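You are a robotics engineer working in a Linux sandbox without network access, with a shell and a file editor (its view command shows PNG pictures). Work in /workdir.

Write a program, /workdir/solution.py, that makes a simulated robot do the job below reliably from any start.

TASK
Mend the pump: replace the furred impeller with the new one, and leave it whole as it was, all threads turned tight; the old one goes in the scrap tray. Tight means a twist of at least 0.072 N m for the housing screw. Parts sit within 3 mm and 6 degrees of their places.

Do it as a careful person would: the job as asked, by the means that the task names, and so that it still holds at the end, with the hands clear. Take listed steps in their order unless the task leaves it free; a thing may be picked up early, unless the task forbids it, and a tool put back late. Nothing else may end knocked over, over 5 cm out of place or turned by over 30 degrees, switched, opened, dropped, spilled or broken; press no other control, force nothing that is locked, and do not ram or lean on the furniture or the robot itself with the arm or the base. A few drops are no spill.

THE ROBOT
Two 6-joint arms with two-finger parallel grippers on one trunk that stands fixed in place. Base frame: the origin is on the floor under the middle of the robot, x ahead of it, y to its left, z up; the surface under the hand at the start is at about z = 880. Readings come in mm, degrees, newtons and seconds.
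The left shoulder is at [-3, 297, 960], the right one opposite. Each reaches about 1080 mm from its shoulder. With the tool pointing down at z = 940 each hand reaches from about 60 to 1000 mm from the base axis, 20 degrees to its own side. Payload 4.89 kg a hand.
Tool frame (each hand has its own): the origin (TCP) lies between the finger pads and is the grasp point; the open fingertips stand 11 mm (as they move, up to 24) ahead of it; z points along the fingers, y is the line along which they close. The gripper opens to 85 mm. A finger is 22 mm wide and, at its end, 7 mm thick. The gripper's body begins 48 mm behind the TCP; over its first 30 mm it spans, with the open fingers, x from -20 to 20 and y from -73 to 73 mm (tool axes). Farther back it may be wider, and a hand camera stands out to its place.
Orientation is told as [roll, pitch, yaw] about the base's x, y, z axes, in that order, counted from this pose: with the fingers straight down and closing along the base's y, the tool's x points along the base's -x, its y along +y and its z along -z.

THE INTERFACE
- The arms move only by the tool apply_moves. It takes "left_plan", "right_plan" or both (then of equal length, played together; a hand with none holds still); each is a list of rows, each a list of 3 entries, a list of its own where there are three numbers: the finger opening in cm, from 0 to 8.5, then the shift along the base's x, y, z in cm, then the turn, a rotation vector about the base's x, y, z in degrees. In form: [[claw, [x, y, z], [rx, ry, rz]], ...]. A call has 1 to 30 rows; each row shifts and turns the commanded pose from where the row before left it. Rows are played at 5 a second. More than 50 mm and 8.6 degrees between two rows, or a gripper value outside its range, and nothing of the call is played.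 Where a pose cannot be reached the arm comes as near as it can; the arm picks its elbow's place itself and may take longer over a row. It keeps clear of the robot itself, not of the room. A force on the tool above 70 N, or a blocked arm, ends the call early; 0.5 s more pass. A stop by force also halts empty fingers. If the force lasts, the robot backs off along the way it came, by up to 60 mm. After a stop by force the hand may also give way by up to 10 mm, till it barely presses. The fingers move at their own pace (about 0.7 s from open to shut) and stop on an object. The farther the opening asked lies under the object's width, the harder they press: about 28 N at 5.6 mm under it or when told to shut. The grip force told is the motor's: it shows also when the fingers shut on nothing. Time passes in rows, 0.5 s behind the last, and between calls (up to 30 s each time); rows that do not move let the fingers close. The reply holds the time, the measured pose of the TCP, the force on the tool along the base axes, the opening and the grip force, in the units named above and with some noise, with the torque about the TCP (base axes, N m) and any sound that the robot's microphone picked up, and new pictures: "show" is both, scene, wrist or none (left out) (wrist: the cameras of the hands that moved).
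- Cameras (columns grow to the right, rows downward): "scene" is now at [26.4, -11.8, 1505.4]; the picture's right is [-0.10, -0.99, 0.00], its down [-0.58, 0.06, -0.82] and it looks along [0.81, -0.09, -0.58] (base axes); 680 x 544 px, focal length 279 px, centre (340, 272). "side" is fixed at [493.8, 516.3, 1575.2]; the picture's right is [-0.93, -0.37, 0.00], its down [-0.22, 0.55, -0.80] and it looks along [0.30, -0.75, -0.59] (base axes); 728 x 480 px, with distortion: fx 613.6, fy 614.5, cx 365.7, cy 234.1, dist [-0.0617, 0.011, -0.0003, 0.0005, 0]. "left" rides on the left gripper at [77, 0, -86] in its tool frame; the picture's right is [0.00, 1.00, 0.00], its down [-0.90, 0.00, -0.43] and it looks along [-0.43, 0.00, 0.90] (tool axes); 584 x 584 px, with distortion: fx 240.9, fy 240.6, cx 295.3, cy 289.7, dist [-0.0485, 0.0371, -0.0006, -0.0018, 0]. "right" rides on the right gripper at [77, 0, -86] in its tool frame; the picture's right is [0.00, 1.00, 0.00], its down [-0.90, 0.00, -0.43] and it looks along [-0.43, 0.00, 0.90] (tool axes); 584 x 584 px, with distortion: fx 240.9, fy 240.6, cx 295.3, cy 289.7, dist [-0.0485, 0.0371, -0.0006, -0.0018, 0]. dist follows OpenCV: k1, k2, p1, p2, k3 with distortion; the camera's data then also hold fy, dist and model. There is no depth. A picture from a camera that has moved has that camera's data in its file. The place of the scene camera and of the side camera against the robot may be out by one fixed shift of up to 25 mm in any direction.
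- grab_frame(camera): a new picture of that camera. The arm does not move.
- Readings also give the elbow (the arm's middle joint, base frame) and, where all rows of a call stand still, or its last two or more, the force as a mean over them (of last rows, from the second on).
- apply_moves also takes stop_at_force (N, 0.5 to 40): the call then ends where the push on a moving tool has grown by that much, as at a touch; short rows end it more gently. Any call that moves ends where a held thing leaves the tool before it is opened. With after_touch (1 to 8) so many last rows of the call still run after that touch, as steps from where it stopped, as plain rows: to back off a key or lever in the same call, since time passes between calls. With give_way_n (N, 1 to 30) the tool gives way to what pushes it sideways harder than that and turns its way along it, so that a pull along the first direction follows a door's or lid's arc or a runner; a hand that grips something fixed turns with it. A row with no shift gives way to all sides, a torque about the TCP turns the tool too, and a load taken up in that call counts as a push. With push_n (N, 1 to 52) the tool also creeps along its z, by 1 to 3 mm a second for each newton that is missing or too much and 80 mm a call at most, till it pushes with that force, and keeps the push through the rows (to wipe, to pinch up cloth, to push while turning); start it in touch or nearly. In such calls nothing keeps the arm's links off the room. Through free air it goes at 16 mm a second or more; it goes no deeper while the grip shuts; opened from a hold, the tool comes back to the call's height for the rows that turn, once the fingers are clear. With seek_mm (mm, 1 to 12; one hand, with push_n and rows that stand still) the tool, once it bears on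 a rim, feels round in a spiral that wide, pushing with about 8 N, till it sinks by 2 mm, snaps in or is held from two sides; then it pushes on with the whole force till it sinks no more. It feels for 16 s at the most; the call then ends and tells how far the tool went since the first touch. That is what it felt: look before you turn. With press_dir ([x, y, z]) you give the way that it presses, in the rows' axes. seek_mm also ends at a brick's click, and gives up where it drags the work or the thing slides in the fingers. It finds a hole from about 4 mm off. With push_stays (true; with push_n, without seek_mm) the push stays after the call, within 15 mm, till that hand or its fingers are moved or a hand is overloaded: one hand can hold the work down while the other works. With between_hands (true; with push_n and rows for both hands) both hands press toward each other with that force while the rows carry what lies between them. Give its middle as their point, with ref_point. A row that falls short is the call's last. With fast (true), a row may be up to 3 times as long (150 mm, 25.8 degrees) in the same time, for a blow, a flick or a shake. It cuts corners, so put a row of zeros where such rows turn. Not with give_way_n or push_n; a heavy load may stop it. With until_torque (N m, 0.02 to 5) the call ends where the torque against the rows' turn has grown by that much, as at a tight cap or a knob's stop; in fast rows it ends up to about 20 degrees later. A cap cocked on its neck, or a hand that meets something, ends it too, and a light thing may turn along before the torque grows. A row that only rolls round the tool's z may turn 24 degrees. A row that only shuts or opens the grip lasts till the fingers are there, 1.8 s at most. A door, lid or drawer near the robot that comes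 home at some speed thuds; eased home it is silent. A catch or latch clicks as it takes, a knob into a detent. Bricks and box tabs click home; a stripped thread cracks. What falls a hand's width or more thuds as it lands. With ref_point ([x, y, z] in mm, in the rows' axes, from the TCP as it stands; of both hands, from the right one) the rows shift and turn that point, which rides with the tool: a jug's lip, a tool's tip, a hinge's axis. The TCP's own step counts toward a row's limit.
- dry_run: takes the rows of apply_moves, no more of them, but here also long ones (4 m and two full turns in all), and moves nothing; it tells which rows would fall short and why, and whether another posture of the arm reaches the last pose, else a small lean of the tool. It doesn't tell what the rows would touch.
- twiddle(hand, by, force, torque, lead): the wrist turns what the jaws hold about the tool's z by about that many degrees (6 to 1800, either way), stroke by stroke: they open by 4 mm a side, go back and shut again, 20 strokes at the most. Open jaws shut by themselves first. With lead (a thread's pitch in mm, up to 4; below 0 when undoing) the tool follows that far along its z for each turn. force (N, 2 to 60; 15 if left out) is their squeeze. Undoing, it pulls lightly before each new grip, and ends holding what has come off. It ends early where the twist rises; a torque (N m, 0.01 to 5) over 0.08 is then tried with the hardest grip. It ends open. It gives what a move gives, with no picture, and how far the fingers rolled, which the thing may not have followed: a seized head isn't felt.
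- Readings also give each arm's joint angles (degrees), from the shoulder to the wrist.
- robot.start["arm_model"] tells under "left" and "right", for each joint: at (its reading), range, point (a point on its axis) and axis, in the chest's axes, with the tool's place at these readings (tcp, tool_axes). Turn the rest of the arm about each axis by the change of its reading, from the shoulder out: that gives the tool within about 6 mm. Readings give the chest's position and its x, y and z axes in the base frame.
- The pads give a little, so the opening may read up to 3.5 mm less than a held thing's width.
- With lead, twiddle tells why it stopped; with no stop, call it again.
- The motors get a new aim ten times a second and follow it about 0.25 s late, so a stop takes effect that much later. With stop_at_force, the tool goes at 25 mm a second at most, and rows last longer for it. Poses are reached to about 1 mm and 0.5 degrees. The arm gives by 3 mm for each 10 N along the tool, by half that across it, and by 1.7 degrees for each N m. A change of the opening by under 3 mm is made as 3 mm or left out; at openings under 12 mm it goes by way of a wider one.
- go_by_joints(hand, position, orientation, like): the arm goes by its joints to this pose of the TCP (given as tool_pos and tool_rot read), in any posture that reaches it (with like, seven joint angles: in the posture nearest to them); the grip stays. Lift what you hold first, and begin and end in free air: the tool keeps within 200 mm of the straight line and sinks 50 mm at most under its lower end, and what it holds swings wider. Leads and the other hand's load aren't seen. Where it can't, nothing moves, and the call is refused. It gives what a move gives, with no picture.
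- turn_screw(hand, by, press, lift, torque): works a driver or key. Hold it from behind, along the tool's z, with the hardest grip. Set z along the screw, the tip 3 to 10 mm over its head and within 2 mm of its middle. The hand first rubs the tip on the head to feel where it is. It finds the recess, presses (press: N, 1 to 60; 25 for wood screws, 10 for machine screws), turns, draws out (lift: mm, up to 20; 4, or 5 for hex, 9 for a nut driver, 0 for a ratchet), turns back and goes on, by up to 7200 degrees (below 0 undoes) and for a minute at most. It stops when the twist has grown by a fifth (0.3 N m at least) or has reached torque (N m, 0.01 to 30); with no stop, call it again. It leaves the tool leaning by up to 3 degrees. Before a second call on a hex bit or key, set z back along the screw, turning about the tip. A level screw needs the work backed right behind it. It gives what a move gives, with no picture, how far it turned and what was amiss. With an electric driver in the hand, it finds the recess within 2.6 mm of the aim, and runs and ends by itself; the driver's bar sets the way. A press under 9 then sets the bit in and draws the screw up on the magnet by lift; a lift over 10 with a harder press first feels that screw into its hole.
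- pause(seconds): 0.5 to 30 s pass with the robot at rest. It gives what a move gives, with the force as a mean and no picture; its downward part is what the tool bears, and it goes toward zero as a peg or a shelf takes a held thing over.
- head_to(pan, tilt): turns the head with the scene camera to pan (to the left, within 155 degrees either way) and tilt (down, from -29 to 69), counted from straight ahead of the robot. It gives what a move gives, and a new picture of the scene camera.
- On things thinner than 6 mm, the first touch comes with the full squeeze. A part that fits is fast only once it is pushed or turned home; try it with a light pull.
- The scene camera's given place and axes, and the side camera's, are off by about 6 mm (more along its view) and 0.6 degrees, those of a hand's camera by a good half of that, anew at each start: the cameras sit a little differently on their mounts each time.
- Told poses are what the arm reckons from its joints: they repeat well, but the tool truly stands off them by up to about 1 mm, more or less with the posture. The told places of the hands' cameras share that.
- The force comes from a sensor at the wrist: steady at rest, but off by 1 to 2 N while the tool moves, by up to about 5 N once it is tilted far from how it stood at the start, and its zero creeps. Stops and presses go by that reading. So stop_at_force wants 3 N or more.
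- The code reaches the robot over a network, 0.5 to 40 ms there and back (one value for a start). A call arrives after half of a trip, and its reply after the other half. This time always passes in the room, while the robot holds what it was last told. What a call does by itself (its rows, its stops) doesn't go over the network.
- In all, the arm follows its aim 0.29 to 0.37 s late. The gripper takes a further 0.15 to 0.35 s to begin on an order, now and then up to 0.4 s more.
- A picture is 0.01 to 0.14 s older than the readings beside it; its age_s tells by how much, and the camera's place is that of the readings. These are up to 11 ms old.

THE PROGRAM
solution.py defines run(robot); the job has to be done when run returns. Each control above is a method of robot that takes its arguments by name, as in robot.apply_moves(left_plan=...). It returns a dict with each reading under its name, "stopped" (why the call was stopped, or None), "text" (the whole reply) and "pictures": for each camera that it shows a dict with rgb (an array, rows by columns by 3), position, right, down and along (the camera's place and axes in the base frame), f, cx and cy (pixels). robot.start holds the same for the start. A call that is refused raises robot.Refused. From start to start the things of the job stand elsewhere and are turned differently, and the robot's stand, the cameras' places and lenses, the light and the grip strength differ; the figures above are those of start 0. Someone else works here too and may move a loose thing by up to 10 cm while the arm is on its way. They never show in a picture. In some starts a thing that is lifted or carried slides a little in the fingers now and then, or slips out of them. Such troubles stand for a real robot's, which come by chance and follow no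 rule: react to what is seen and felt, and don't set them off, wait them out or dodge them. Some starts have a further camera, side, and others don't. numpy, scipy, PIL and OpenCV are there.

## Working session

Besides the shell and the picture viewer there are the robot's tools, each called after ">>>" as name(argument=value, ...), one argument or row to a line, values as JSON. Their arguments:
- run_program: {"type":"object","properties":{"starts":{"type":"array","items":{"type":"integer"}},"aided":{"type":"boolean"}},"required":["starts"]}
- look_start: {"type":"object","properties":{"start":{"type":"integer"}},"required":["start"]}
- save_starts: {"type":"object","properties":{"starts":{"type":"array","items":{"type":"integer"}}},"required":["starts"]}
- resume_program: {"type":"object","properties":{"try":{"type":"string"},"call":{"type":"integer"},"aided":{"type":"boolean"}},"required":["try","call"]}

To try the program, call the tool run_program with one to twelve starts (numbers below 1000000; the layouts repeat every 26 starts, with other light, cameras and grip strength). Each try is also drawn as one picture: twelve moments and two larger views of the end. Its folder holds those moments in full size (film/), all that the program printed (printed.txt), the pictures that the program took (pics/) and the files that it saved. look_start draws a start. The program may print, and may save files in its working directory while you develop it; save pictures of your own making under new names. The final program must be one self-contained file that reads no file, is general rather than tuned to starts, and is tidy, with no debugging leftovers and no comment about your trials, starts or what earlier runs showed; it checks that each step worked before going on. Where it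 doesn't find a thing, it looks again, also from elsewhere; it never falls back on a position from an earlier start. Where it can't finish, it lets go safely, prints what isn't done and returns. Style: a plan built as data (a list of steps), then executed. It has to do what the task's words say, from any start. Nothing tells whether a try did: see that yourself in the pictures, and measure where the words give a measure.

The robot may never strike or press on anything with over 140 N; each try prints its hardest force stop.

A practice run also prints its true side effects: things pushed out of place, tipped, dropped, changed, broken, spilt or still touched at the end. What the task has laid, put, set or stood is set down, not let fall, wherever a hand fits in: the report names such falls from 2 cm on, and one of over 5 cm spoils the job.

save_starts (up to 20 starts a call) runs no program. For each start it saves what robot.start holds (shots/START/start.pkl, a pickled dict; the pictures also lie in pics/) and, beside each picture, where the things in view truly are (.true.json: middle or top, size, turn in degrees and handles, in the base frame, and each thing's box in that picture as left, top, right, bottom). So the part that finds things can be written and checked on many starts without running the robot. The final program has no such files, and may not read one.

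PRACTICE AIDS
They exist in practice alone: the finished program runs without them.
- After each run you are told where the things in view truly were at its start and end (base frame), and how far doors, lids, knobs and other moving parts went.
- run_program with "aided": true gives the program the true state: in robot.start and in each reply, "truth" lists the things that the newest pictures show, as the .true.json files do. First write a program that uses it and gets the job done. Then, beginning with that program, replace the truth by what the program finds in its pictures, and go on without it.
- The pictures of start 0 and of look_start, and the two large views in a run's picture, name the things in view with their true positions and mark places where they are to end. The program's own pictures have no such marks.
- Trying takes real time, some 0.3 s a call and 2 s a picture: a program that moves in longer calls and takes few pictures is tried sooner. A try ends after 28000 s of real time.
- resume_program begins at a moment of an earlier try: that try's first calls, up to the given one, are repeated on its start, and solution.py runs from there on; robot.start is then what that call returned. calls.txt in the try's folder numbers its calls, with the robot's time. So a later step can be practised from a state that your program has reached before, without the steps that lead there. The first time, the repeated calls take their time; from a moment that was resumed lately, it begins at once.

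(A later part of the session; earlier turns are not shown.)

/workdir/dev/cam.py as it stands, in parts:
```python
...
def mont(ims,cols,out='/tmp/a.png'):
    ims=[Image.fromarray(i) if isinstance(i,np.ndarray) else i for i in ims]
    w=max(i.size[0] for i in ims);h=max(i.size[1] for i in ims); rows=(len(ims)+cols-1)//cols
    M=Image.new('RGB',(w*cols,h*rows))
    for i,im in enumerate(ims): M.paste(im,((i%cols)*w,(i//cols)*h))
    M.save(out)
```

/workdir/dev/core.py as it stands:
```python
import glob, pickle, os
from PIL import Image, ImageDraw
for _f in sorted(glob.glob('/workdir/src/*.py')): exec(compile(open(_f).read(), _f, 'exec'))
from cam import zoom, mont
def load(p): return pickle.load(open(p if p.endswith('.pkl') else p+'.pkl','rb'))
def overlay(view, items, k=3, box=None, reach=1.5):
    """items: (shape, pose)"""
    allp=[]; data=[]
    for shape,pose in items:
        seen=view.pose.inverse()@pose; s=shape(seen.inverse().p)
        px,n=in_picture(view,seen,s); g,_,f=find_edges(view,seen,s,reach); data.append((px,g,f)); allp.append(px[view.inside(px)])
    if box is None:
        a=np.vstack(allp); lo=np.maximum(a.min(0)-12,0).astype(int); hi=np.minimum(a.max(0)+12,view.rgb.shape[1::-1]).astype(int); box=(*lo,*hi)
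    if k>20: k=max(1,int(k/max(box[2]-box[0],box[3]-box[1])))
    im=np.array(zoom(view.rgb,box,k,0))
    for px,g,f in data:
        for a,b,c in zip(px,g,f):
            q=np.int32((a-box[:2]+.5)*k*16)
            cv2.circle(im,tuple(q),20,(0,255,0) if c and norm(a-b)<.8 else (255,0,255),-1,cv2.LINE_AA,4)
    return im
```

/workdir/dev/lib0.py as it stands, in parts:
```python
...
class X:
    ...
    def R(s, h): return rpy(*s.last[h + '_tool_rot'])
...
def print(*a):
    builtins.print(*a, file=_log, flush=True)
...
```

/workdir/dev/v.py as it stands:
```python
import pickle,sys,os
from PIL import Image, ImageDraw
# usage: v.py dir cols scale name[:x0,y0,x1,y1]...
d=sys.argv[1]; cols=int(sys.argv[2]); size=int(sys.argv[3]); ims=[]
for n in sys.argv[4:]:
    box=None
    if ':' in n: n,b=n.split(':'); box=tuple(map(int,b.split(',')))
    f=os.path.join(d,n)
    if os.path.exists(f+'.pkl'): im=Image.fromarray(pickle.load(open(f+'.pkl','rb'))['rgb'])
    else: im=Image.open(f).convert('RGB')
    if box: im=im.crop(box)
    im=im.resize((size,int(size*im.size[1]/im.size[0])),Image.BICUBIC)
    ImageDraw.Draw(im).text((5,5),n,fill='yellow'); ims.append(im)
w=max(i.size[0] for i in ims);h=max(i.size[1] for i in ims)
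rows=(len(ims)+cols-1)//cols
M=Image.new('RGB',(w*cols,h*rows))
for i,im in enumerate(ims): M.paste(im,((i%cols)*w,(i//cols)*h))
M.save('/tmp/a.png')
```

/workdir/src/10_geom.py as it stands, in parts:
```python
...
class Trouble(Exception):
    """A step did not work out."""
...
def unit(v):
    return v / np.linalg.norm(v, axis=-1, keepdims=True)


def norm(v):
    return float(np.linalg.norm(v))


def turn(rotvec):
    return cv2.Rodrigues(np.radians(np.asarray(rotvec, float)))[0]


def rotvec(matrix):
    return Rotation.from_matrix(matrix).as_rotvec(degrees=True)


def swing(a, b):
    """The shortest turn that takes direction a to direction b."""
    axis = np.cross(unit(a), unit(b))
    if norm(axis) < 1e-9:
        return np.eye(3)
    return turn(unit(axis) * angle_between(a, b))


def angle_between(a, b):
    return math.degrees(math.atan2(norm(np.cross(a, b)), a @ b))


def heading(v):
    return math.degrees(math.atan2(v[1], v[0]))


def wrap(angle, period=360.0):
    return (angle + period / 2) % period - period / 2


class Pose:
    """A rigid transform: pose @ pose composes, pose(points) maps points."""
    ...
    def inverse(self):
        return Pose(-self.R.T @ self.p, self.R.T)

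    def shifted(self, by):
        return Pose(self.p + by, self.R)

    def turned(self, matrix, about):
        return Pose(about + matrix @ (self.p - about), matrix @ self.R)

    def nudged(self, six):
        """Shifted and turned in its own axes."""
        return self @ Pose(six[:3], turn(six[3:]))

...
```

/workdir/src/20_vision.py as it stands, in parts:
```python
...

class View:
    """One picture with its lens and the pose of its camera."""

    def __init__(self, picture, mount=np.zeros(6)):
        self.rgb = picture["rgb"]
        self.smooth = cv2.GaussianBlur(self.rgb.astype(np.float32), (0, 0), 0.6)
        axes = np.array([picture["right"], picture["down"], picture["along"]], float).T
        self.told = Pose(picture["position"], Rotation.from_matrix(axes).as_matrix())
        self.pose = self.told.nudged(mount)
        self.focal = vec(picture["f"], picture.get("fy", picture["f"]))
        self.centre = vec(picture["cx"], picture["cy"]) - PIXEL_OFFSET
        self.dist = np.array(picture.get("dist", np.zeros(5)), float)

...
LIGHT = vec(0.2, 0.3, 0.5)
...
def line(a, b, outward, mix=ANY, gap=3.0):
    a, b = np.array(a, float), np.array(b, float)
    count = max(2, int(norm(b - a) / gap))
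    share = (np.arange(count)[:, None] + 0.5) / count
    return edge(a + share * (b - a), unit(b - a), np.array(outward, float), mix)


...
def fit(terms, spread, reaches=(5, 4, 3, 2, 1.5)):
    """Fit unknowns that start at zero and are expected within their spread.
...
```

View /tmp/a.png

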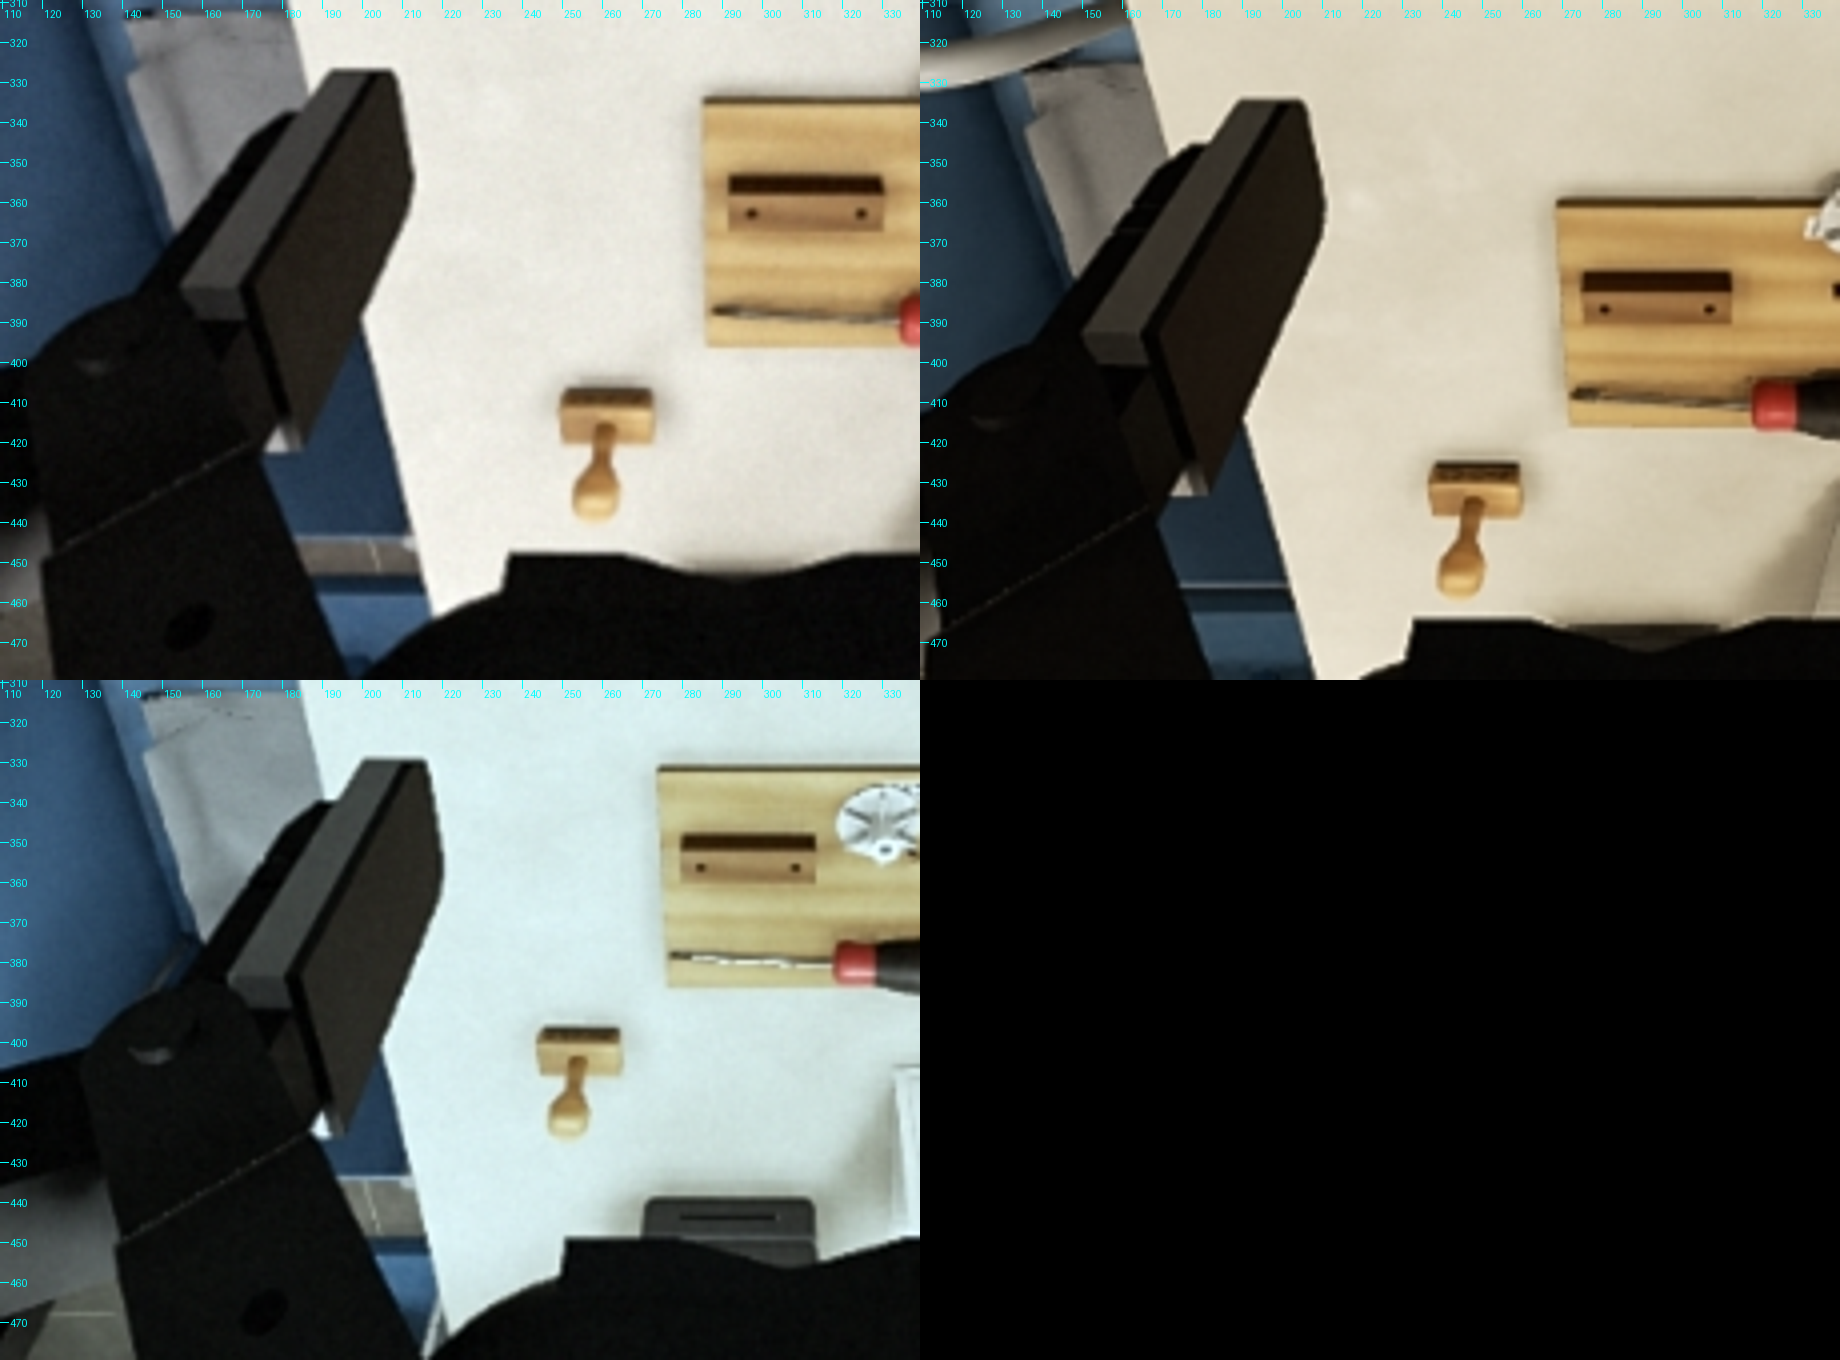

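```bash
cd /workdir/dev; cat > t2.py <<'E'
from core import *
def tool(d,h): return Pose(d[h+'_tool_pos'],Rotation.from_euler('xyz',d[h+'_tool_rot'],degrees=True).as_matrix()@DOWN)
for f,h in [(f'003_start0/a{i}','right') for i in range(10)]+[(f'004_start22/b{i}','left') for i in (3,4,8,10,11)]+[(f'005_start22/c{i}','left') for i in range(5)]+[(f'004_start22/b{i}','right') for i in (0,1,2,5,9)]:
    p=load('../runs/'+f); v=View(p); t=tool(p['reading'],h); m=t.inverse()@v.told
    print(f,t.p,p['reading'][h+'_tool_rot'],m.p.round(1),'world',(t.R@(m.p-[77,0,-85.5])).round(1),rotvec(m.R@np.array([[0,-.9026,-.4305],[1,0,0],[0,-.4305,.9026]]).T).round(2))
E
python3 t2.py
```

```text
003_start0/a0 [ 694.5 -221.4 1149.7] [0.0, 0.0, 0.0] [ 76.9  -0.3 -85.7] world [ 0.1 -0.3  0.2] [ 0.01 -0.06 -0.03]
003_start0/a1 [ 775.6 -307.9 1000.8] [0.0, -0.1, 0.0] [ 76.8   0.  -85.7] world [0.2 0.  0.2] [ 0.04  0.03 -0.05]
003_start0/a2 [ 774.3 -250.   940.2] [0.0, 0.0, 0.0] [ 76.8  -0.2 -85.5] world [ 0.2 -0.2  0. ] [ 0.06 -0.04 -0.06]
003_start0/a3 [ 795.  -345.1  939.7] [0.1, 0.0, 0.0] [ 77.   -0.8 -85.5] world [ 0.  -0.8  0. ] [ 0.03 -0.03 -0.04]
003_start0/a4 [ 750.2 -296.5  941.3] [0.0, 0.0, 0.0] [ 76.7  -0.1 -85.6] world [ 0.3 -0.1  0.1] [ 0.03 -0.04 -0.05]
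003_start0/a5 [ 770.1 -297.3  931.2] [0.0, 20.0, 0.1] [ 76.4  -0.  -85.2] world [ 0.5 -0.  -0.5] [0.04 0.07 0.01]
003_start0/a6 [ 835.  -120.2 1080.5] [-0.2, 0.1, 0.0] [ 76.8   0.3 -85.4] world [ 0.2  0.3 -0.1] [ 0.04 -0.   -0.05]
003_start0/a7 [ 795.6 -209.8 1000.5] [0.2, 0.1, 90.2] [ 77.1  -0.1 -85.8] world [ 0.1 -0.1  0.3] [0.05 0.01 0.02]
003_start0/a8 [ 694.3 -120.2 1000.1] [0.1, -19.8, 0.1] [ 77.1  -0.1 -85.9] world [-0.2 -0.1  0.3] [-0.01 -0.03 -0.03]
003_start0/a9 [ 828.7  -66.3 1135.9] [0.2, -6.8, -0.3] [ 77.2  -0.4 -85.6] world [-0.2 -0.4  0.1] [ 0.01 -0.03 -0.06]
004_start22/b3 [ 599.3   79.1 1206.2] [-44.6, 0.2, 0.2] [ 77.1   1.3 -86.2] world [-0.1  1.4 -0.4] [ 0.05 -0.02 -0.02]
004_start22/b4 [ 601.    14.7 1139.8] [-45.5, 0.2, 0.1] [ 77.2   1.2 -86.4] world [-0.2  1.5 -0.2] [-0.05 -0.08 -0.04]
004_start22/b8 [ 601.1   14.4 1139.7] [-45.4, 0.1, 0.1] [ 77.1   1.2 -86.5] world [-0.1  1.6 -0.2] [ 0.02 -0.02 -0.1 ]
004_start22/b10 [ 601.1   14.3 1139.6] [-45.4, 0.1, 0.1] [ 77.1   1.2 -86.5] world [-0.1  1.6 -0.2] [ 0.02 -0.02 -0.1 ]
004_start22/b11 [ 745.5  128.  1159.7] [-0.1, 0.1, 0.2] [ 77.    1.2 -85.5] world [-0.   1.2 -0. ] [-0.02  0.05 -0.1 ]
005_start22/c0 [ 746.   128.9 1134.1] [0.0, -0.3, -0.3] [ 77.    0.7 -85.9] world [0.  0.7 0.4] [-0.02  0.06 -0.11]
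005_start22/c1 [ 745.   133.  1124.9] [-1.3, -0.7, -30.7] [ 77.5   0.9 -85.4] world [ 0.   1.  -0.1] [ 0.05  0.01 -0.05]
005_start22/c2 [ 737.8  132.1 1125. ] [-1.0, -0.3, 120.6] [ 76.2  -0.2 -85.5] world [-0.2  0.8  0. ] [-0.03 -0.04 -0.08]
005_start22/c3 [ 736.2  126.8 1123.5] [-2.3, -0.9, -32.3] [ 77.8   0.4 -85.4] world [-0.4  0.7 -0.1] [-0.06 -0.01 -0.11]
005_start22/c4 [ 729.4  126.6 1123.3] [-2.1, -1.0, -13.8] [ 77.3   0.8 -85.4] world [-0.1  0.8 -0.1] [-0.02  0.01 -0.13]
004_start22/b0 [805.4 -74.1 955.7] [0.1, 0.1, 89.8] [ 76.7   0.2 -85.5] world [-0.2  0.3 -0. ] [-0.03  0.05 -0.07]
004_start22/b1 [804.9 -73.7 914.9] [0.1, 0.1, 89.8] [ 76.9  -0.1 -85.4] world [ 0.1  0.1 -0.1] [-0.03  0.04 -0.07]
004_start22/b2 [ 599.5  -20.4 1119.4] [-0.6, -44.9, 90.5] [ 77.6   0.1 -85.7] world [-0.1 -0.6 -0.3] [-0.06 -0.04 -0.1 ]
004_start22/b5 [ 599.7  -20.2 1119.8] [-0.5, -45.0, 90.6] [ 77.6   0.4 -85.9] world [-0.4 -0.7 -0.1] [-0.03 -0.01 -0.08]
004_start22/b9 [ 599.6  -77.1 1177.1] [-0.5, -45.4, 90.6] [ 77.1  -0.  -85.9] world [ 0.  -0.4  0.2] [-0.02  0.   -0.05]
```

```bash
cd /workdir/src; python3 - <<'E'
s=open('20_vision.py').read()
s=s.replace('''    def __init__(self, picture, mount=np.zeros(6)):
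''','''    def __init__(self, picture, tcp=None, mount=np.zeros(6)):
''')
s=s.replace('''        self.pose = self.told.nudged(mount)
''','''        if tcp is not None:  # a hand's camera: tie it to the reading that the hand moves by
            self.told.p = tcp - self.told.R @ (CAMERA.R.T @ -CAMERA.p)
            self.tool = self.told @ CAMERA.inverse()
        self.pose = self.told.nudged(mount)
''')
s=s.replace('''class View:''','''CAMERA = Pose((77.0, 0.0, -85.5), np.array([[0, -0.9026, -0.4305], [1, 0, 0], [0, -0.4305, 0.9026]]))


class View:''')
open('20_vision.py','w').write(s)
E
cat >> 30_shapes.py <<'E'
def fingers_shape(eye):
    """The pads of the wide open fingers, in the tool's frame."""
    near, far, inner, outer, tip = 11.0, -11.0, 42.5, 50.0, 11.0
    rows = []
    for s in (-1, 1):
        rows += [line((near, s * (inner + 1), tip), (near, s * (outer - 1), tip), Z, -LIGHT, 0.5),
                 line((near - 4, s * inner, tip), (far + 4, s * inner, tip), Z, -LIGHT, 1.0),
                 line((far, s * inner, tip - 5), (far, s * inner, tip - 34), -X, -LIGHT, 1.5),
                 line((near, s * outer, tip - 2), (near, s * outer, tip - 10), s * Y, -LIGHT, 0.7)]
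    return np.vstack(rows)


E
cd ../dev; cat >> core.py <<'E'
def hv(path,h,mount=np.zeros(6)):
    p=load(path); return View(p,np.array(p['reading'][h+'_tool_pos']),mount)
def sv(s,h,mount=np.zeros(6)):
    d=load(f'/workdir/shots/{s}/start'); return View(d['pictures'][h],np.array(d[h+'_tool_pos']) if h in('left','right') else None,mount)
E
cat > t3.py <<'E'
from core import *
ims=[];Xs=[]
for s in range(26):
    for h in ('left','right'):
        v=sv(s,h)
        x,sh=fit([(v,fingers_shape,lambda x:CAMERA.nudged(x).inverse())],[4,4,4,.05,.05,.05],(14,10,7,5,3,2,1.5))
        Xs.append(x); 
        if s<6 or sh[0]<.8: print(s,h,x.round(2),np.round(sh,2))
        if s in (1,4) and h=='right':
            v=sv(s,h,x); ims.append(overlay(v,[(fingers_shape,v.tool)],5,(140,315,450,435)))
print(np.mean(Xs,0).round(2),np.std(Xs,0).round(2))
mont(ims,1)
E
python3 t3.py
```

```text
0 left [ 3.89 -1.12 -1.76  0.    0.   -0.01] [0.55]
0 right [ 3.48  0.18 -4.43 -0.   -0.   -0.  ] [0.58]
1 left [ 0.26  1.81 -3.97 -0.   -0.   -0.  ] [0.58]
1 right [-0.01 -0.4  -1.98 -0.    0.    0.  ] [0.53]
2 left [-1.8   3.49 -1.67 -0.    0.    0.  ] [0.48]
2 right [-2.79 -0.86  3.22  0.    0.    0.01] [0.58]
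3 left [-0.98 -0.05  3.02  0.   -0.   -0.01] [0.58]
3 right [ 1.07 -6.38  0.74  0.   -0.   -0.  ] [0.55]
4 left [-4.1  -2.48 -0.92  0.   -0.    0.01] [0.55]
4 right [ 0.46 -3.88 -0.15  0.   -0.   -0.01] [0.46]
5 left [ 2.76 -0.85  6.76  0.    0.   -0.  ] [0.5]
5 right [ 0.15  0.87 -2.45 -0.   -0.    0.  ] [0.59]
6 left [ 3.8  -0.31  0.47  0.   -0.   -0.01] [0.45]
6 right [-0.87 -4.58  1.76  0.    0.    0.  ] [0.49]
7 left [-2.08 -2.55 -7.88  0.   -0.    0.  ] [0.63]
7 right [-1.49  0.41 -0.88 -0.   -0.    0.  ] [0.6]
8 left [-0.59 -1.37 -1.41 -0.   -0.   -0.  ] [0.7]
8 right [-4.05 -1.54 -0.94  0.   -0.   -0.01] [0.58]
9 left [ 0.05  0.84 -0.38 -0.    0.    0.01] [0.45]
9 right [ 1.86 -1.49  0.49  0.   -0.   -0.01] [0.59]
10 left [-0.56  0.71  1.39 -0.   -0.01 -0.01] [0.69]
10 right [ 0.24 -4.85  5.74  0.   -0.   -0.  ] [0.52]
11 left [ 2.46 -1.21  0.46  0.    0.   -0.  ] [0.55]
11 right [ 0.54 -3.79 -1.23  0.    0.    0.01] [0.48]
12 left [-0.42 -2.21 -1.58  0.   -0.   -0.  ] [0.6]
12 right [ 1.67 -3.7   5.35  0.    0.    0.01] [0.55]
13 left [-3.19 -1.99  1.66  0.   -0.   -0.  ] [0.43]
13 right [-0.39  2.57  3.52 -0.   -0.    0.  ] [0.56]
14 left [ 1.09 -2.73 -2.54  0.   -0.   -0.  ] [0.43]
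14 right [-2.66  1.14 -0.57 -0.   -0.    0.  ] [0.58]
15 left [ 0.66 -1.05 -5.02 -0.    0.   -0.  ] [0.55]
15 right [-0.71 -2.52 -6.44 -0.    0.    0.  ] [0.49]
16 left [-1.51  0.3  -4.31 -0.   -0.   -0.  ] [0.57]
16 right [-0.24  3.33  3.99 -0.   -0.   -0.  ] [0.17]
17 left [-1.82 -1.11  1.21  0.    0.    0.01] [0.45]
17 right [ 1.26 -4.43  1.25  0.   -0.   -0.01] [0.45]
18 left [-2.09 -4.76  8.71  0.   -0.    0.  ] [0.51]
18 right [ 0.65  0.93  4.32 -0.   -0.   -0.01] [0.53]
19 left [ 0.38 -0.77  5.32  0.    0.    0.  ] [0.46]
19 right [-1.87 -1.09  0.33  0.   -0.   -0.01] [0.57]
20 left [-2.6  -1.79  3.78  0.   -0.   -0.01] [0.4]
20 right [ 0.67 -1.82  3.15  0.    0.    0.01] [0.56]
21 left [-0.7  -2.55  1.48  0.   -0.   -0.  ] [0.64]
21 right [-0.79 -0.55  4.65  0.   -0.   -0.  ] [0.43]
22 left [-4.43  2.08 -1.01 -0.   -0.    0.  ] [0.43]
22 right [-0.03 -0.53  5.83  0.   -0.   -0.01] [0.52]
23 left [-0.66 -4.4   0.4   0.   -0.   -0.  ] [0.52]
23 right [-2.18  1.78 -3.42 -0.   -0.    0.  ] [0.55]
24 left [-1.97 -2.61  2.93  0.   -0.   -0.  ] [0.45]
24 right [-1.33  1.57  0.73 -0.   -0.    0.  ] [0.38]
25 left [-1.68  1.3   3.75 -0.   -0.   -0.  ] [0.57]
25 right [-0.73 -1.09  0.09  0.   -0.   -0.01] [0.48]
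[-0.46 -1.08  0.61  0.   -0.   -0.  ] [1.88 2.19 3.41 0.   0.   0.  ]
```

View /tmp/a.png

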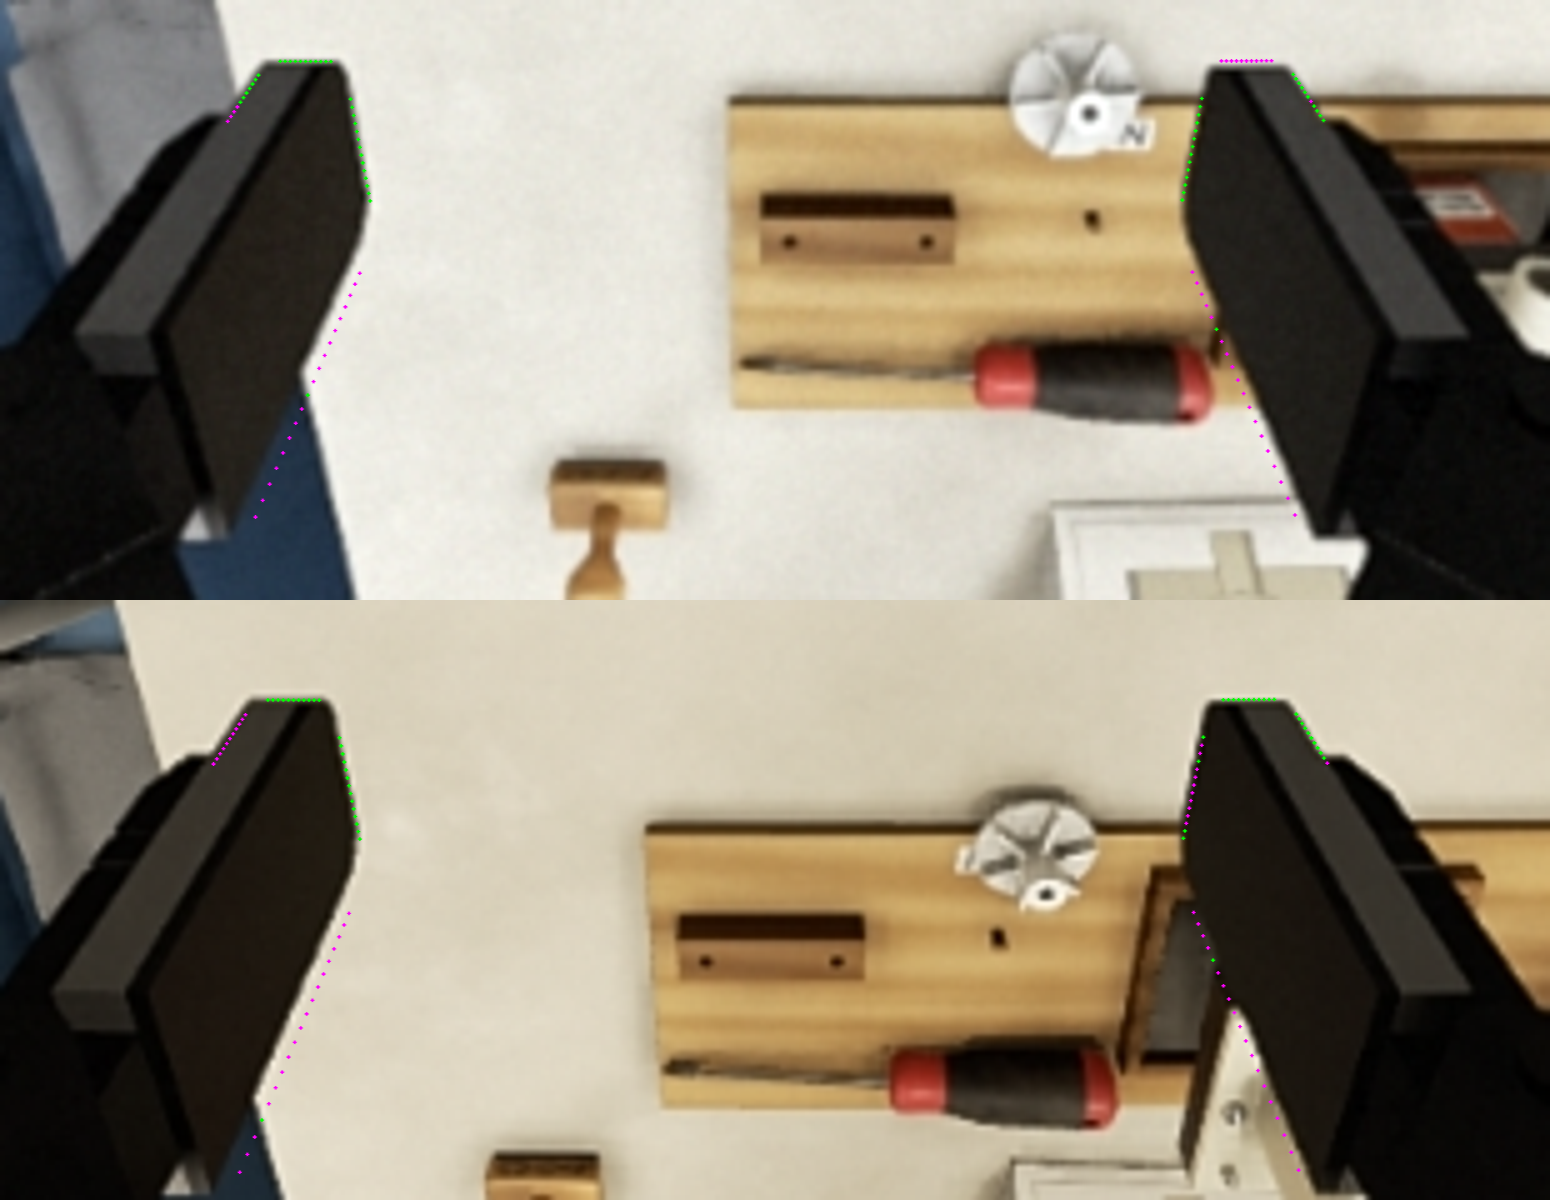

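```bash
cd /workdir/src; cat > 40_motion.py <<'E'
# ---------------------------------------------------------------------------
# The arms
# ---------------------------------------------------------------------------

OPEN, SHUT = 85.0, 0.0
SWIFT, CARRY, SLOW = 45.0, 30.0, 8.0  # mm a row
STILL = (np.zeros(3), np.zeros(3))
LEAST_ELBOW = 13.0


def pointing(direction, yaw):
    """Tool axes: turned by yaw while pointing down, then swung to the direction."""
    return swing(-Z, direction) @ turn(Z * yaw) @ DOWN


def leaning(yaw, lean):
    """Tool axes that point down and, by lean, toward yaw; the fingers close level."""
    return turn(Z * yaw) @ turn(-Y * lean) @ DOWN


class Arm:
    """The arm's joints, to tell beforehand what it reaches."""

    def __init__(self, model, chest):
        self.at = np.array(model["at"], float)
        self.limits = np.array(model["range"], float).T
        self.points = chest(model["point"])
        self.axes = np.array(model["axis"], float) @ chest.R.T
        self.tool = chest @ Pose(model["tcp"], np.array(model["tool_axes"], float).T)

    def solve(self, goal):
        """Joint angles for a pose of the tool, or None."""
        angles = self.at.copy()
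        for _ in range(50):
            link, points, axes = Pose(), [], []
            for point, axis, change in zip(self.points, self.axes, angles - self.at):
                points.append(link(point))
                axes.append(link.R @ axis)
                link = link @ Pose().turned(turn(axis * change), point)
            tool = link @ self.tool
            miss = np.r_[goal.p - tool.p, 300 * np.radians(rotvec(goal.R @ tool.R.T))]
            if norm(miss) < 0.3:
                return angles
            slopes = np.vstack([np.cross(axes, tool.p - points).T, 300 * np.array(axes).T])
            step = np.degrees(slopes.T @ np.linalg.solve(slopes @ slopes.T + 100 * np.eye(6), miss))
            angles += step * min(1.0, 20 / np.abs(step).max())
            angles[6] = wrap(angles[6])
            angles[:6] = np.clip(angles, *self.limits)[:6]
        return None

    def reaches(self, *goals):
        solutions = map(self.solve, goals)
        return all(angles is not None and angles[3] > LEAST_ELBOW for angles in solutions)

    def bearing(self, point):
        """The direction in which the arm reaches out to a point."""
        return heading(point - self.points[0])


class Hand:
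    """One gripper: what it is told, what it reads and what its camera sees."""

    def __init__(self, robot, name, readings):
        self.robot, self.name, self.readings = robot, name, readings
        chest = Pose(readings["chest position"], np.array(readings["chest axes"], float).T)
        self.arm = Arm(readings["arm_model"][name], chest)
        self.side = 1 if name == "left" else -1
        self.aim = self.pose
        self.claw = min(OPEN, self.opening)
        self.mount = np.zeros(6)

    def read(self, what):
        return np.array(self.readings[f"{self.name}_{what}"], float)

    @property
    def pose(self):
        return Pose(self.read("tool_pos"),
                    Rotation.from_euler("xyz", self.read("tool_rot"), degrees=True).as_matrix() @ DOWN)

    @property
    def opening(self):
        return float(self.read("opening"))

    @property
    def force(self):
        return self.read("wrist_force")

    def yaw_of(self, pose):
        """The pose's yaw, counted so that the wrist gets there without passing its end."""
        bearing = self.arm.bearing(pose.p)
        return bearing + wrap(heading(-(swing(pose.R[:, 2], -Z) @ pose.R)[:, 0]) - bearing)

    def steps_to(self, start, goal, pace):
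        """Rows (shift, turn) of a straight way."""
        yaws = self.yaw_of(start), self.yaw_of(goal)
        angle = math.hypot(angle_between(start.R[:, 2], goal.R[:, 2]), yaws[1] - yaws[0])
        count = max(1, math.ceil(norm(goal.p - start.p) / pace), math.ceil(angle / min(8.0, pace / 3)))
        while True:
            axes = [pointing(start.R[:, 2] * (1 - t) + goal.R[:, 2] * t, yaws[0] * (1 - t) + yaws[1] * t)
                    for t in np.linspace(0, 1, count + 1)]
            turns = [rotvec(b @ a.T) for a, b in zip(axes, axes[1:])]
            if max(map(norm, turns)) < 8.5:
                return [((goal.p - start.p) / count, by) for by in turns]
            count += 1

    def plan(self, steps):
        return [[self.claw / 10, [float(v) for v in shift / 10], [float(v) for v in by]] for shift, by in steps]

    def follow(self, steps):
        for shift, by in steps:
            self.aim = Pose(self.aim.p + shift, turn(by) @ self.aim.R)

    def play(self, steps, **options):
        """Play rows; gives why they were stopped, or None."""
        for first in range(0, len(steps), 30):
            part = steps[first:first + 30]
            last = first + 30 >= len(steps)
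            extra = {key: value for key, value in options.items() if last or key != "show"}
            self.readings.update(self.robot.apply_moves(**{f"{self.name}_plan": self.plan(part)}, **extra))
            self.follow(part)
            if self.readings["stopped"]:
                self.aim = self.pose
                return self.readings["stopped"]
        return None

    def way(self, goals, pace):
        starts = (self.aim,) + tuple(goals)
        return [step for start, goal in zip(starts, goals) for step in self.steps_to(start, goal, pace)]

    def move(self, *goals, pace=SWIFT, claw=None, rest=0, **options):
        """Go through the poses in free air."""
        self.claw = self.claw if claw is None else claw
        stopped = self.play(self.way(goals, pace) + [STILL] * rest, **options)
        if stopped:
            raise Trouble(f"the {self.name} hand was stopped on its way: {stopped}")
        if norm(self.pose.p - self.aim.p) > 6:
            self.aim = self.pose
            raise Trouble(f"the {self.name} hand fell short of its goal")

    def grip(self, claw):
        self.claw = claw
        self.play([STILL])
        return self.opening

    def look(self, *goals, pace=SWIFT, claw=None):
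        """Go through the poses, come to rest and take a picture."""
        self.move(*goals, pace=pace, claw=claw, rest=2 if goals else 1, show="wrist")
        return View(self.readings["pictures"][self.name], self.pose.p, self.mount)


def sighting(target, distance, axes, pixel_down=-0.15):
    """The tool's pose from which its camera sees the target a little over the picture's middle."""
    way = axes @ CAMERA.R @ unit(vec(0, pixel_down, 1))
    return Pose(target - distance * way - axes @ CAMERA.p, axes)


E
cd ..; cat > dev/dbg.py <<'E'
import builtins, pickle
_log = open('log.txt', 'w')
def log(*a):
    builtins.print(*[np.round(x, 2) if isinstance(x, (np.ndarray, float)) else x for x in a], file=_log, flush=True)
def st(h, tag=''):
    l = h.readings; n = h.name
    log(tag, 't', l['t'], n, l[n + '_tool_pos'], l[n + '_tool_rot'], 'F', l[n + '_wrist_force'], 'T', l[n + '_wrist_torque'], 'op', l[n + '_opening'], l[n + '_grip_force'], 'J', l[n + '_joint angles'][3], l[n + '_joint angles'][6], l.get('stopped') or '')
_n = [0]
def save(h, tag=None):
    _n[0] += 1
    d = dict(h.readings['pictures'][h.name]); d['reading'] = {k: v for k, v in h.readings.items() if k not in ('pictures', 'arm_model', 'text')}
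    d['hand'] = h.name; d['mount'] = h.mount.copy()
    pickle.dump(d, open(f'{tag or "v%03d" % _n[0]}.pkl', 'wb'))
def tr(o, *names):
    for t in o.get('truth') or []:
        if any(n in t['name'] for n in names): log('    T', t['name'], t.get('centre'), t['yaw'], t.get('tilt'), t.get('foot_top_z'))
def truth(o, name): return [x for x in o['truth'] if x['name'] == name]
def extra(o):
    keys = ('left_', 'right_', 'chest', 'head', 't:')
    log('    X', ' | '.join(l for l in o['text'].split('\n') if not l.startswith(keys)))
E
cat > dev/mk.sh <<'E'
#!/bin/bash
# builds an experiment: library + debug helpers + stdin
cd /workdir; cat src/[1-4]*.py dev/dbg.py - > solution.py; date
E
chmod +x dev/mk.sh; dev/mk.sh <<'E'
def run(robot):
    readings = dict(robot.start)
    hands = {n: Hand(robot, n, readings) for n in ('left', 'right')}
    H = np.array(truth(robot.start, 'pump housing')[0]['centre']) + [9, 0, 0]
    P = vec(H[0], H[1], 950)
    for n in ('right', 'left'):
        h = hands[n]; o = hands['left' if n == 'right' else 'right']
        o.move(Pose((480, 380 * o.side, 1200), DOWN))
        b = h.arm.bearing(P)
        for yaw, lean, dist in ((0, 0, 340), (-60, 0, 260), (-110, -10, 260), (-150, -25, 260), (-40, 25, 270), (0, 35, 250), (40, 25, 270), (60, 0, 260), (110, -10, 260), (150, -25, 260), (30, -20, 250), (0, 5, 230)):
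            g = sighting(P, dist, leaning(b + yaw, lean))
            for k in range(20):
                if h.arm.reaches(g): break
                g = g.shifted(-10 * turn(Z * b) @ X)
            g.p[2] = max(g.p[2], 1080 if norm((g.p - P)[:2]) < 130 else 1010)
            if not h.arm.reaches(g): log('skip', n, yaw, lean); continue
            up = Pose((g.p + h.aim.p) / 2 * vec(1, 1, 0) + vec(-30, 0, 1110), pointing(g.R[:, 2] + h.aim.R[:, 2], (h.yaw_of(g) + h.yaw_of(h.aim)) / 2))
            h.look(*([up] if h.arm.reaches(up) else []), g); st(h, f'{yaw} {lean} {k}'); save(h)
E
```

```text
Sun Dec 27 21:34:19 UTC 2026
```

>>> run_program(
  starts=[22,9],
  aided=true,
)

```text
start 22: the program ran to its end; ended at 72 s after 26 calls; force stops 0; side effects: none; picture: runs/007_start22/film.png
truly, at the start (base frame, mm): new impeller middle [725.0, -50.0, 903.0], turned -90.0 degrees; strainer middle [745.0, 80.0, 981.0], turned -90.0 degrees; pump housing middle [736.0, 80.0, 998.0], turned -90.0 degrees; housing screw middle [745.0, 128.0, 957.0], turned -90.0 degrees; housing screw middle [745.0, 32.0, 957.0], turned -90.0 degrees; furred impeller middle [745.0, 80.0, 969.0], turned -90.0 degrees; drainpump scrap top [755.0, 270.0, 894.0], turned -90.0 degrees; scrap tray middle [755.0, 270.0, 904.0], turned -90.0 degrees; pump motor middle [745.0, 80.0, 934.0], turned -90.0 degrees
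truly, at the end (base frame, mm): new impeller middle [725.0, -50.0, 903.0], turned -90.0 degrees; strainer middle [745.0, 80.0, 981.0], turned -90.0 degrees; pump housing middle [736.0, 80.0, 998.0], turned -90.0 degrees; housing screw middle [745.0, 128.0, 957.0], turned -90.0 degrees; housing screw middle [745.0, 32.0, 957.0], turned -90.0 degrees; furred impeller middle [745.0, 80.0, 969.0], turned -90.0 degrees; drainpump scrap top [755.0, 270.0, 894.0], turned -90.0 degrees; pump motor middle [745.0, 80.0, 934.0], turned -90.0 degrees; drain pump job board middle [755.0, 80.0, 893.0], turned -90.0 degrees; cross screwdriver middle [805.0, -95.0, 905.0], turned -90.0 degrees; scrap tray middle [755.0, 270.0, 904.0], turned -90.0 degrees; drain pump leaflet middle [1012.0, 150.0, 1013.0], turned -91.0 degrees; washed stamp middle [900.0, -260.0, 915.0], turned -90.0 degrees; ticket printer power switch middle [1054.0, -200.0, 944.0], turned to -0.0 degrees (shut 0.0, open 24.0)
truly, parts that move: ticket printer power switch turns from 0 (shut) to 24 (open) degrees: -0 at the start, -0 to -0 on the way, -0 at the end; ticket printer print key slides from 0 (shut) to 3 (open) mm: -0 at the start, -0 to -0 on the way, -0 at the end

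start 9: the program ran to its end; ended at 72 s after 26 calls; force stops 0; side effects: none; picture: runs/007_start9/film.png
truly, at the start (base frame, mm): new impeller middle [775.0, -150.0, 903.0], turned -90.0 degrees; strainer middle [795.0, -20.0, 981.0], turned -90.0 degrees; pump housing middle [786.0, -20.0, 998.0], turned -90.0 degrees; housing screw middle [795.0, 28.0, 957.0], turned -90.0 degrees; housing screw middle [795.0, -68.0, 957.0], turned -90.0 degrees; drainpump scrap top [841.0, 103.0, 894.0], turned -180.0 degrees; cross screwdriver middle [855.0, -195.0, 905.0], turned -90.0 degrees; pump motor middle [795.0, -20.0, 934.0], turned -90.0 degrees; scrap tray middle [841.0, 103.0, 904.0], turned -180.0 degrees
truly, at the end (base frame, mm): new impeller middle [775.0, -150.0, 903.0], turned -90.0 degrees; strainer middle [795.0, -20.0, 981.0], turned -90.0 degrees; pump housing middle [786.0, -20.0, 998.0], turned -90.0 degrees; housing screw middle [795.0, 28.0, 957.0], turned -90.0 degrees; housing screw middle [795.0, -68.0, 957.0], turned -90.0 degrees; drainpump scrap top [841.0, 103.0, 894.0], turned -180.0 degrees; pump motor middle [795.0, -20.0, 934.0], turned -90.0 degrees; drain pump job board middle [805.0, -20.0, 893.0], turned -90.0 degrees; scrap tray middle [841.0, 103.0, 904.0], turned -180.0 degrees; cross screwdriver middle [855.0, -195.0, 905.0], turned -90.0 degrees; drain pump leaflet middle [1060.0, 94.0, 1013.0], turned -94.0 degrees; washed stamp middle [950.0, -360.0, 915.0], turned -90.0 degrees; ticket printer power switch middle [1104.0, -300.0, 944.0], turned to -0.0 degrees (shut 0.0, open 24.0)
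truly, parts that move: ticket printer power switch turns from 0 (shut) to 24 (open) degrees: -0 at the start, -0 to -0 on the way, -0 at the end; ticket printer print key slides from 0 (shut) to 3 (open) mm: -0 at the start, -0 to -0 on the way, -0 at the end
```

```bash
cd /workdir; for R in $(ls -d runs/* | tail -2); do echo $R; cut -c1-90 $R/log.txt | head -12; tail -3 $R/printed.txt; done; python3 dev/v.py $(ls -d runs/*start22 | tail -1) 6 300 $(for i in $(seq 1 24); do printf "v%03d " $i; done)
```

```text
runs/007_start22
0 0 6 t 4.2 right [678.6, 31.5, 1189.8] [0.1, 0.0, 36.2] F [0.3, 0.3, 0.0] T [-0.04, 0.04,
-60 0 3 t 6.9 right [722.0, 62.2, 1113.2] [-0.1, 0.1, -23.9] F [-0.2, 0.1, -0.2] T [-0.02,
-110 -10 1 t 9.6 right [745.1, 45.7, 1110.2] [0.0, 10.1, -73.9] F [-0.1, 0.1, -0.5] T [0.0
-150 -25 0 t 11.9 right [716.5, 15.6, 1097.2] [-0.1, 25.0, -114.0] F [0.6, 0.8, 0.2] T [-0
-40 25 0 t 16.2 right [671.4, 84.8, 1106.3] [-0.2, -25.0, -3.8] F [1.4, 0.7, 0.3] T [-0.09
0 35 0 t 18.4 right [677.0, 29.3, 1080.2] [-0.3, -34.8, 36.2] F [1.7, 1.1, 0.3] T [-0.16, 
40 25 0 t 20.7 right [727.4, 7.2, 1105.8] [-0.2, -25.0, 76.2] F [0.6, 0.4, -0.4] T [-0.02,
60 0 3 t 23.2 right [720.9, 63.3, 1113.6] [-0.2, -0.1, 96.2] F [0.1, -0.4, -0.4] T [0.04, 
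110 -10 0 t 25.9 right [720.9, 95.4, 1110.5] [-0.3, 9.9, 146.0] F [0.4, 0.0, -0.1] T [0.0,
150 -25 0 t 28.2 right [675.7, 71.4, 1097.5] [0.0, 25.1, -173.6] F [1.0, 0.9, 0.3] T [-0.1
30 -20 16 t 32.7 right [638.1, 36.9, 1093.5] [-0.3, 20.0, 65.9] F [-0.9, 0.0, -0.3] T [-0.
0 5 0 t 34.9 right [743.2, 77.9, 1085.2] [-0.2, -4.9, 36.2] F [0.1, 0.2, 0.1] T [-0.04, 0.
runs/007_start9
0 0 5 t 4.4 right [732.0, -53.8, 1189.2] [-0.1, 0.0, 28.6] F [0.3, -0.9, -0.8] T [0.11, 0.
-60 0 2 t 7.1 right [779.0, -29.9, 1113.2] [-0.2, 0.0, -31.5] F [0.6, -0.2, -0.5] T [0.02,
-110 -10 0 t 9.8 right [800.3, -49.1, 1110.1] [-0.1, 9.7, -81.5] F [0.2, -0.1, -0.5] T [0.
-150 -25 0 t 12.1 right [758.6, -79.8, 1097.2] [-0.2, 25.0, -121.5] F [0.6, 0.6, 0.0] T [-
-40 25 0 t 16.3 right [723.2, -4.4, 1106.1] [-0.2, -24.9, -11.3] F [1.5, 0.5, -0.6] T [-0.
0 35 0 t 18.6 right [721.9, -59.7, 1080.2] [-0.1, -34.9, 28.7] F [0.3, 0.4, -0.4] T [-0.07
40 25 0 t 20.9 right [769.4, -88.6, 1105.7] [0.1, -25.3, 68.3] F [0.3, 0.8, -0.7] T [-0.1,
60 0 2 t 23.2 right [778.6, -27.4, 1113.4] [0.0, -0.1, 88.6] F [0.2, -0.7, -0.4] T [0.1, 0
110 -10 0 t 26.1 right [773.7, 0.7, 1110.2] [0.0, 9.8, 138.7] F [0.5, 0.0, -0.6] T [-0.03,
150 -25 0 t 28.4 right [726.2, -17.4, 1097.8] [0.2, 25.0, 178.7] F [1.1, 0.8, -1.0] T [-0.
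30 -20 15 t 32.9 right [693.1, -43.0, 1092.9] [-0.1, 19.9, 58.5] F [0.4, -0.2, -0.1] T [0.
0 5 0 t 35.1 right [794.1, -20.0, 1085.6] [-0.1, -4.9, 28.6] F [0.7, -0.3, -0.5] T [0.01, 
```

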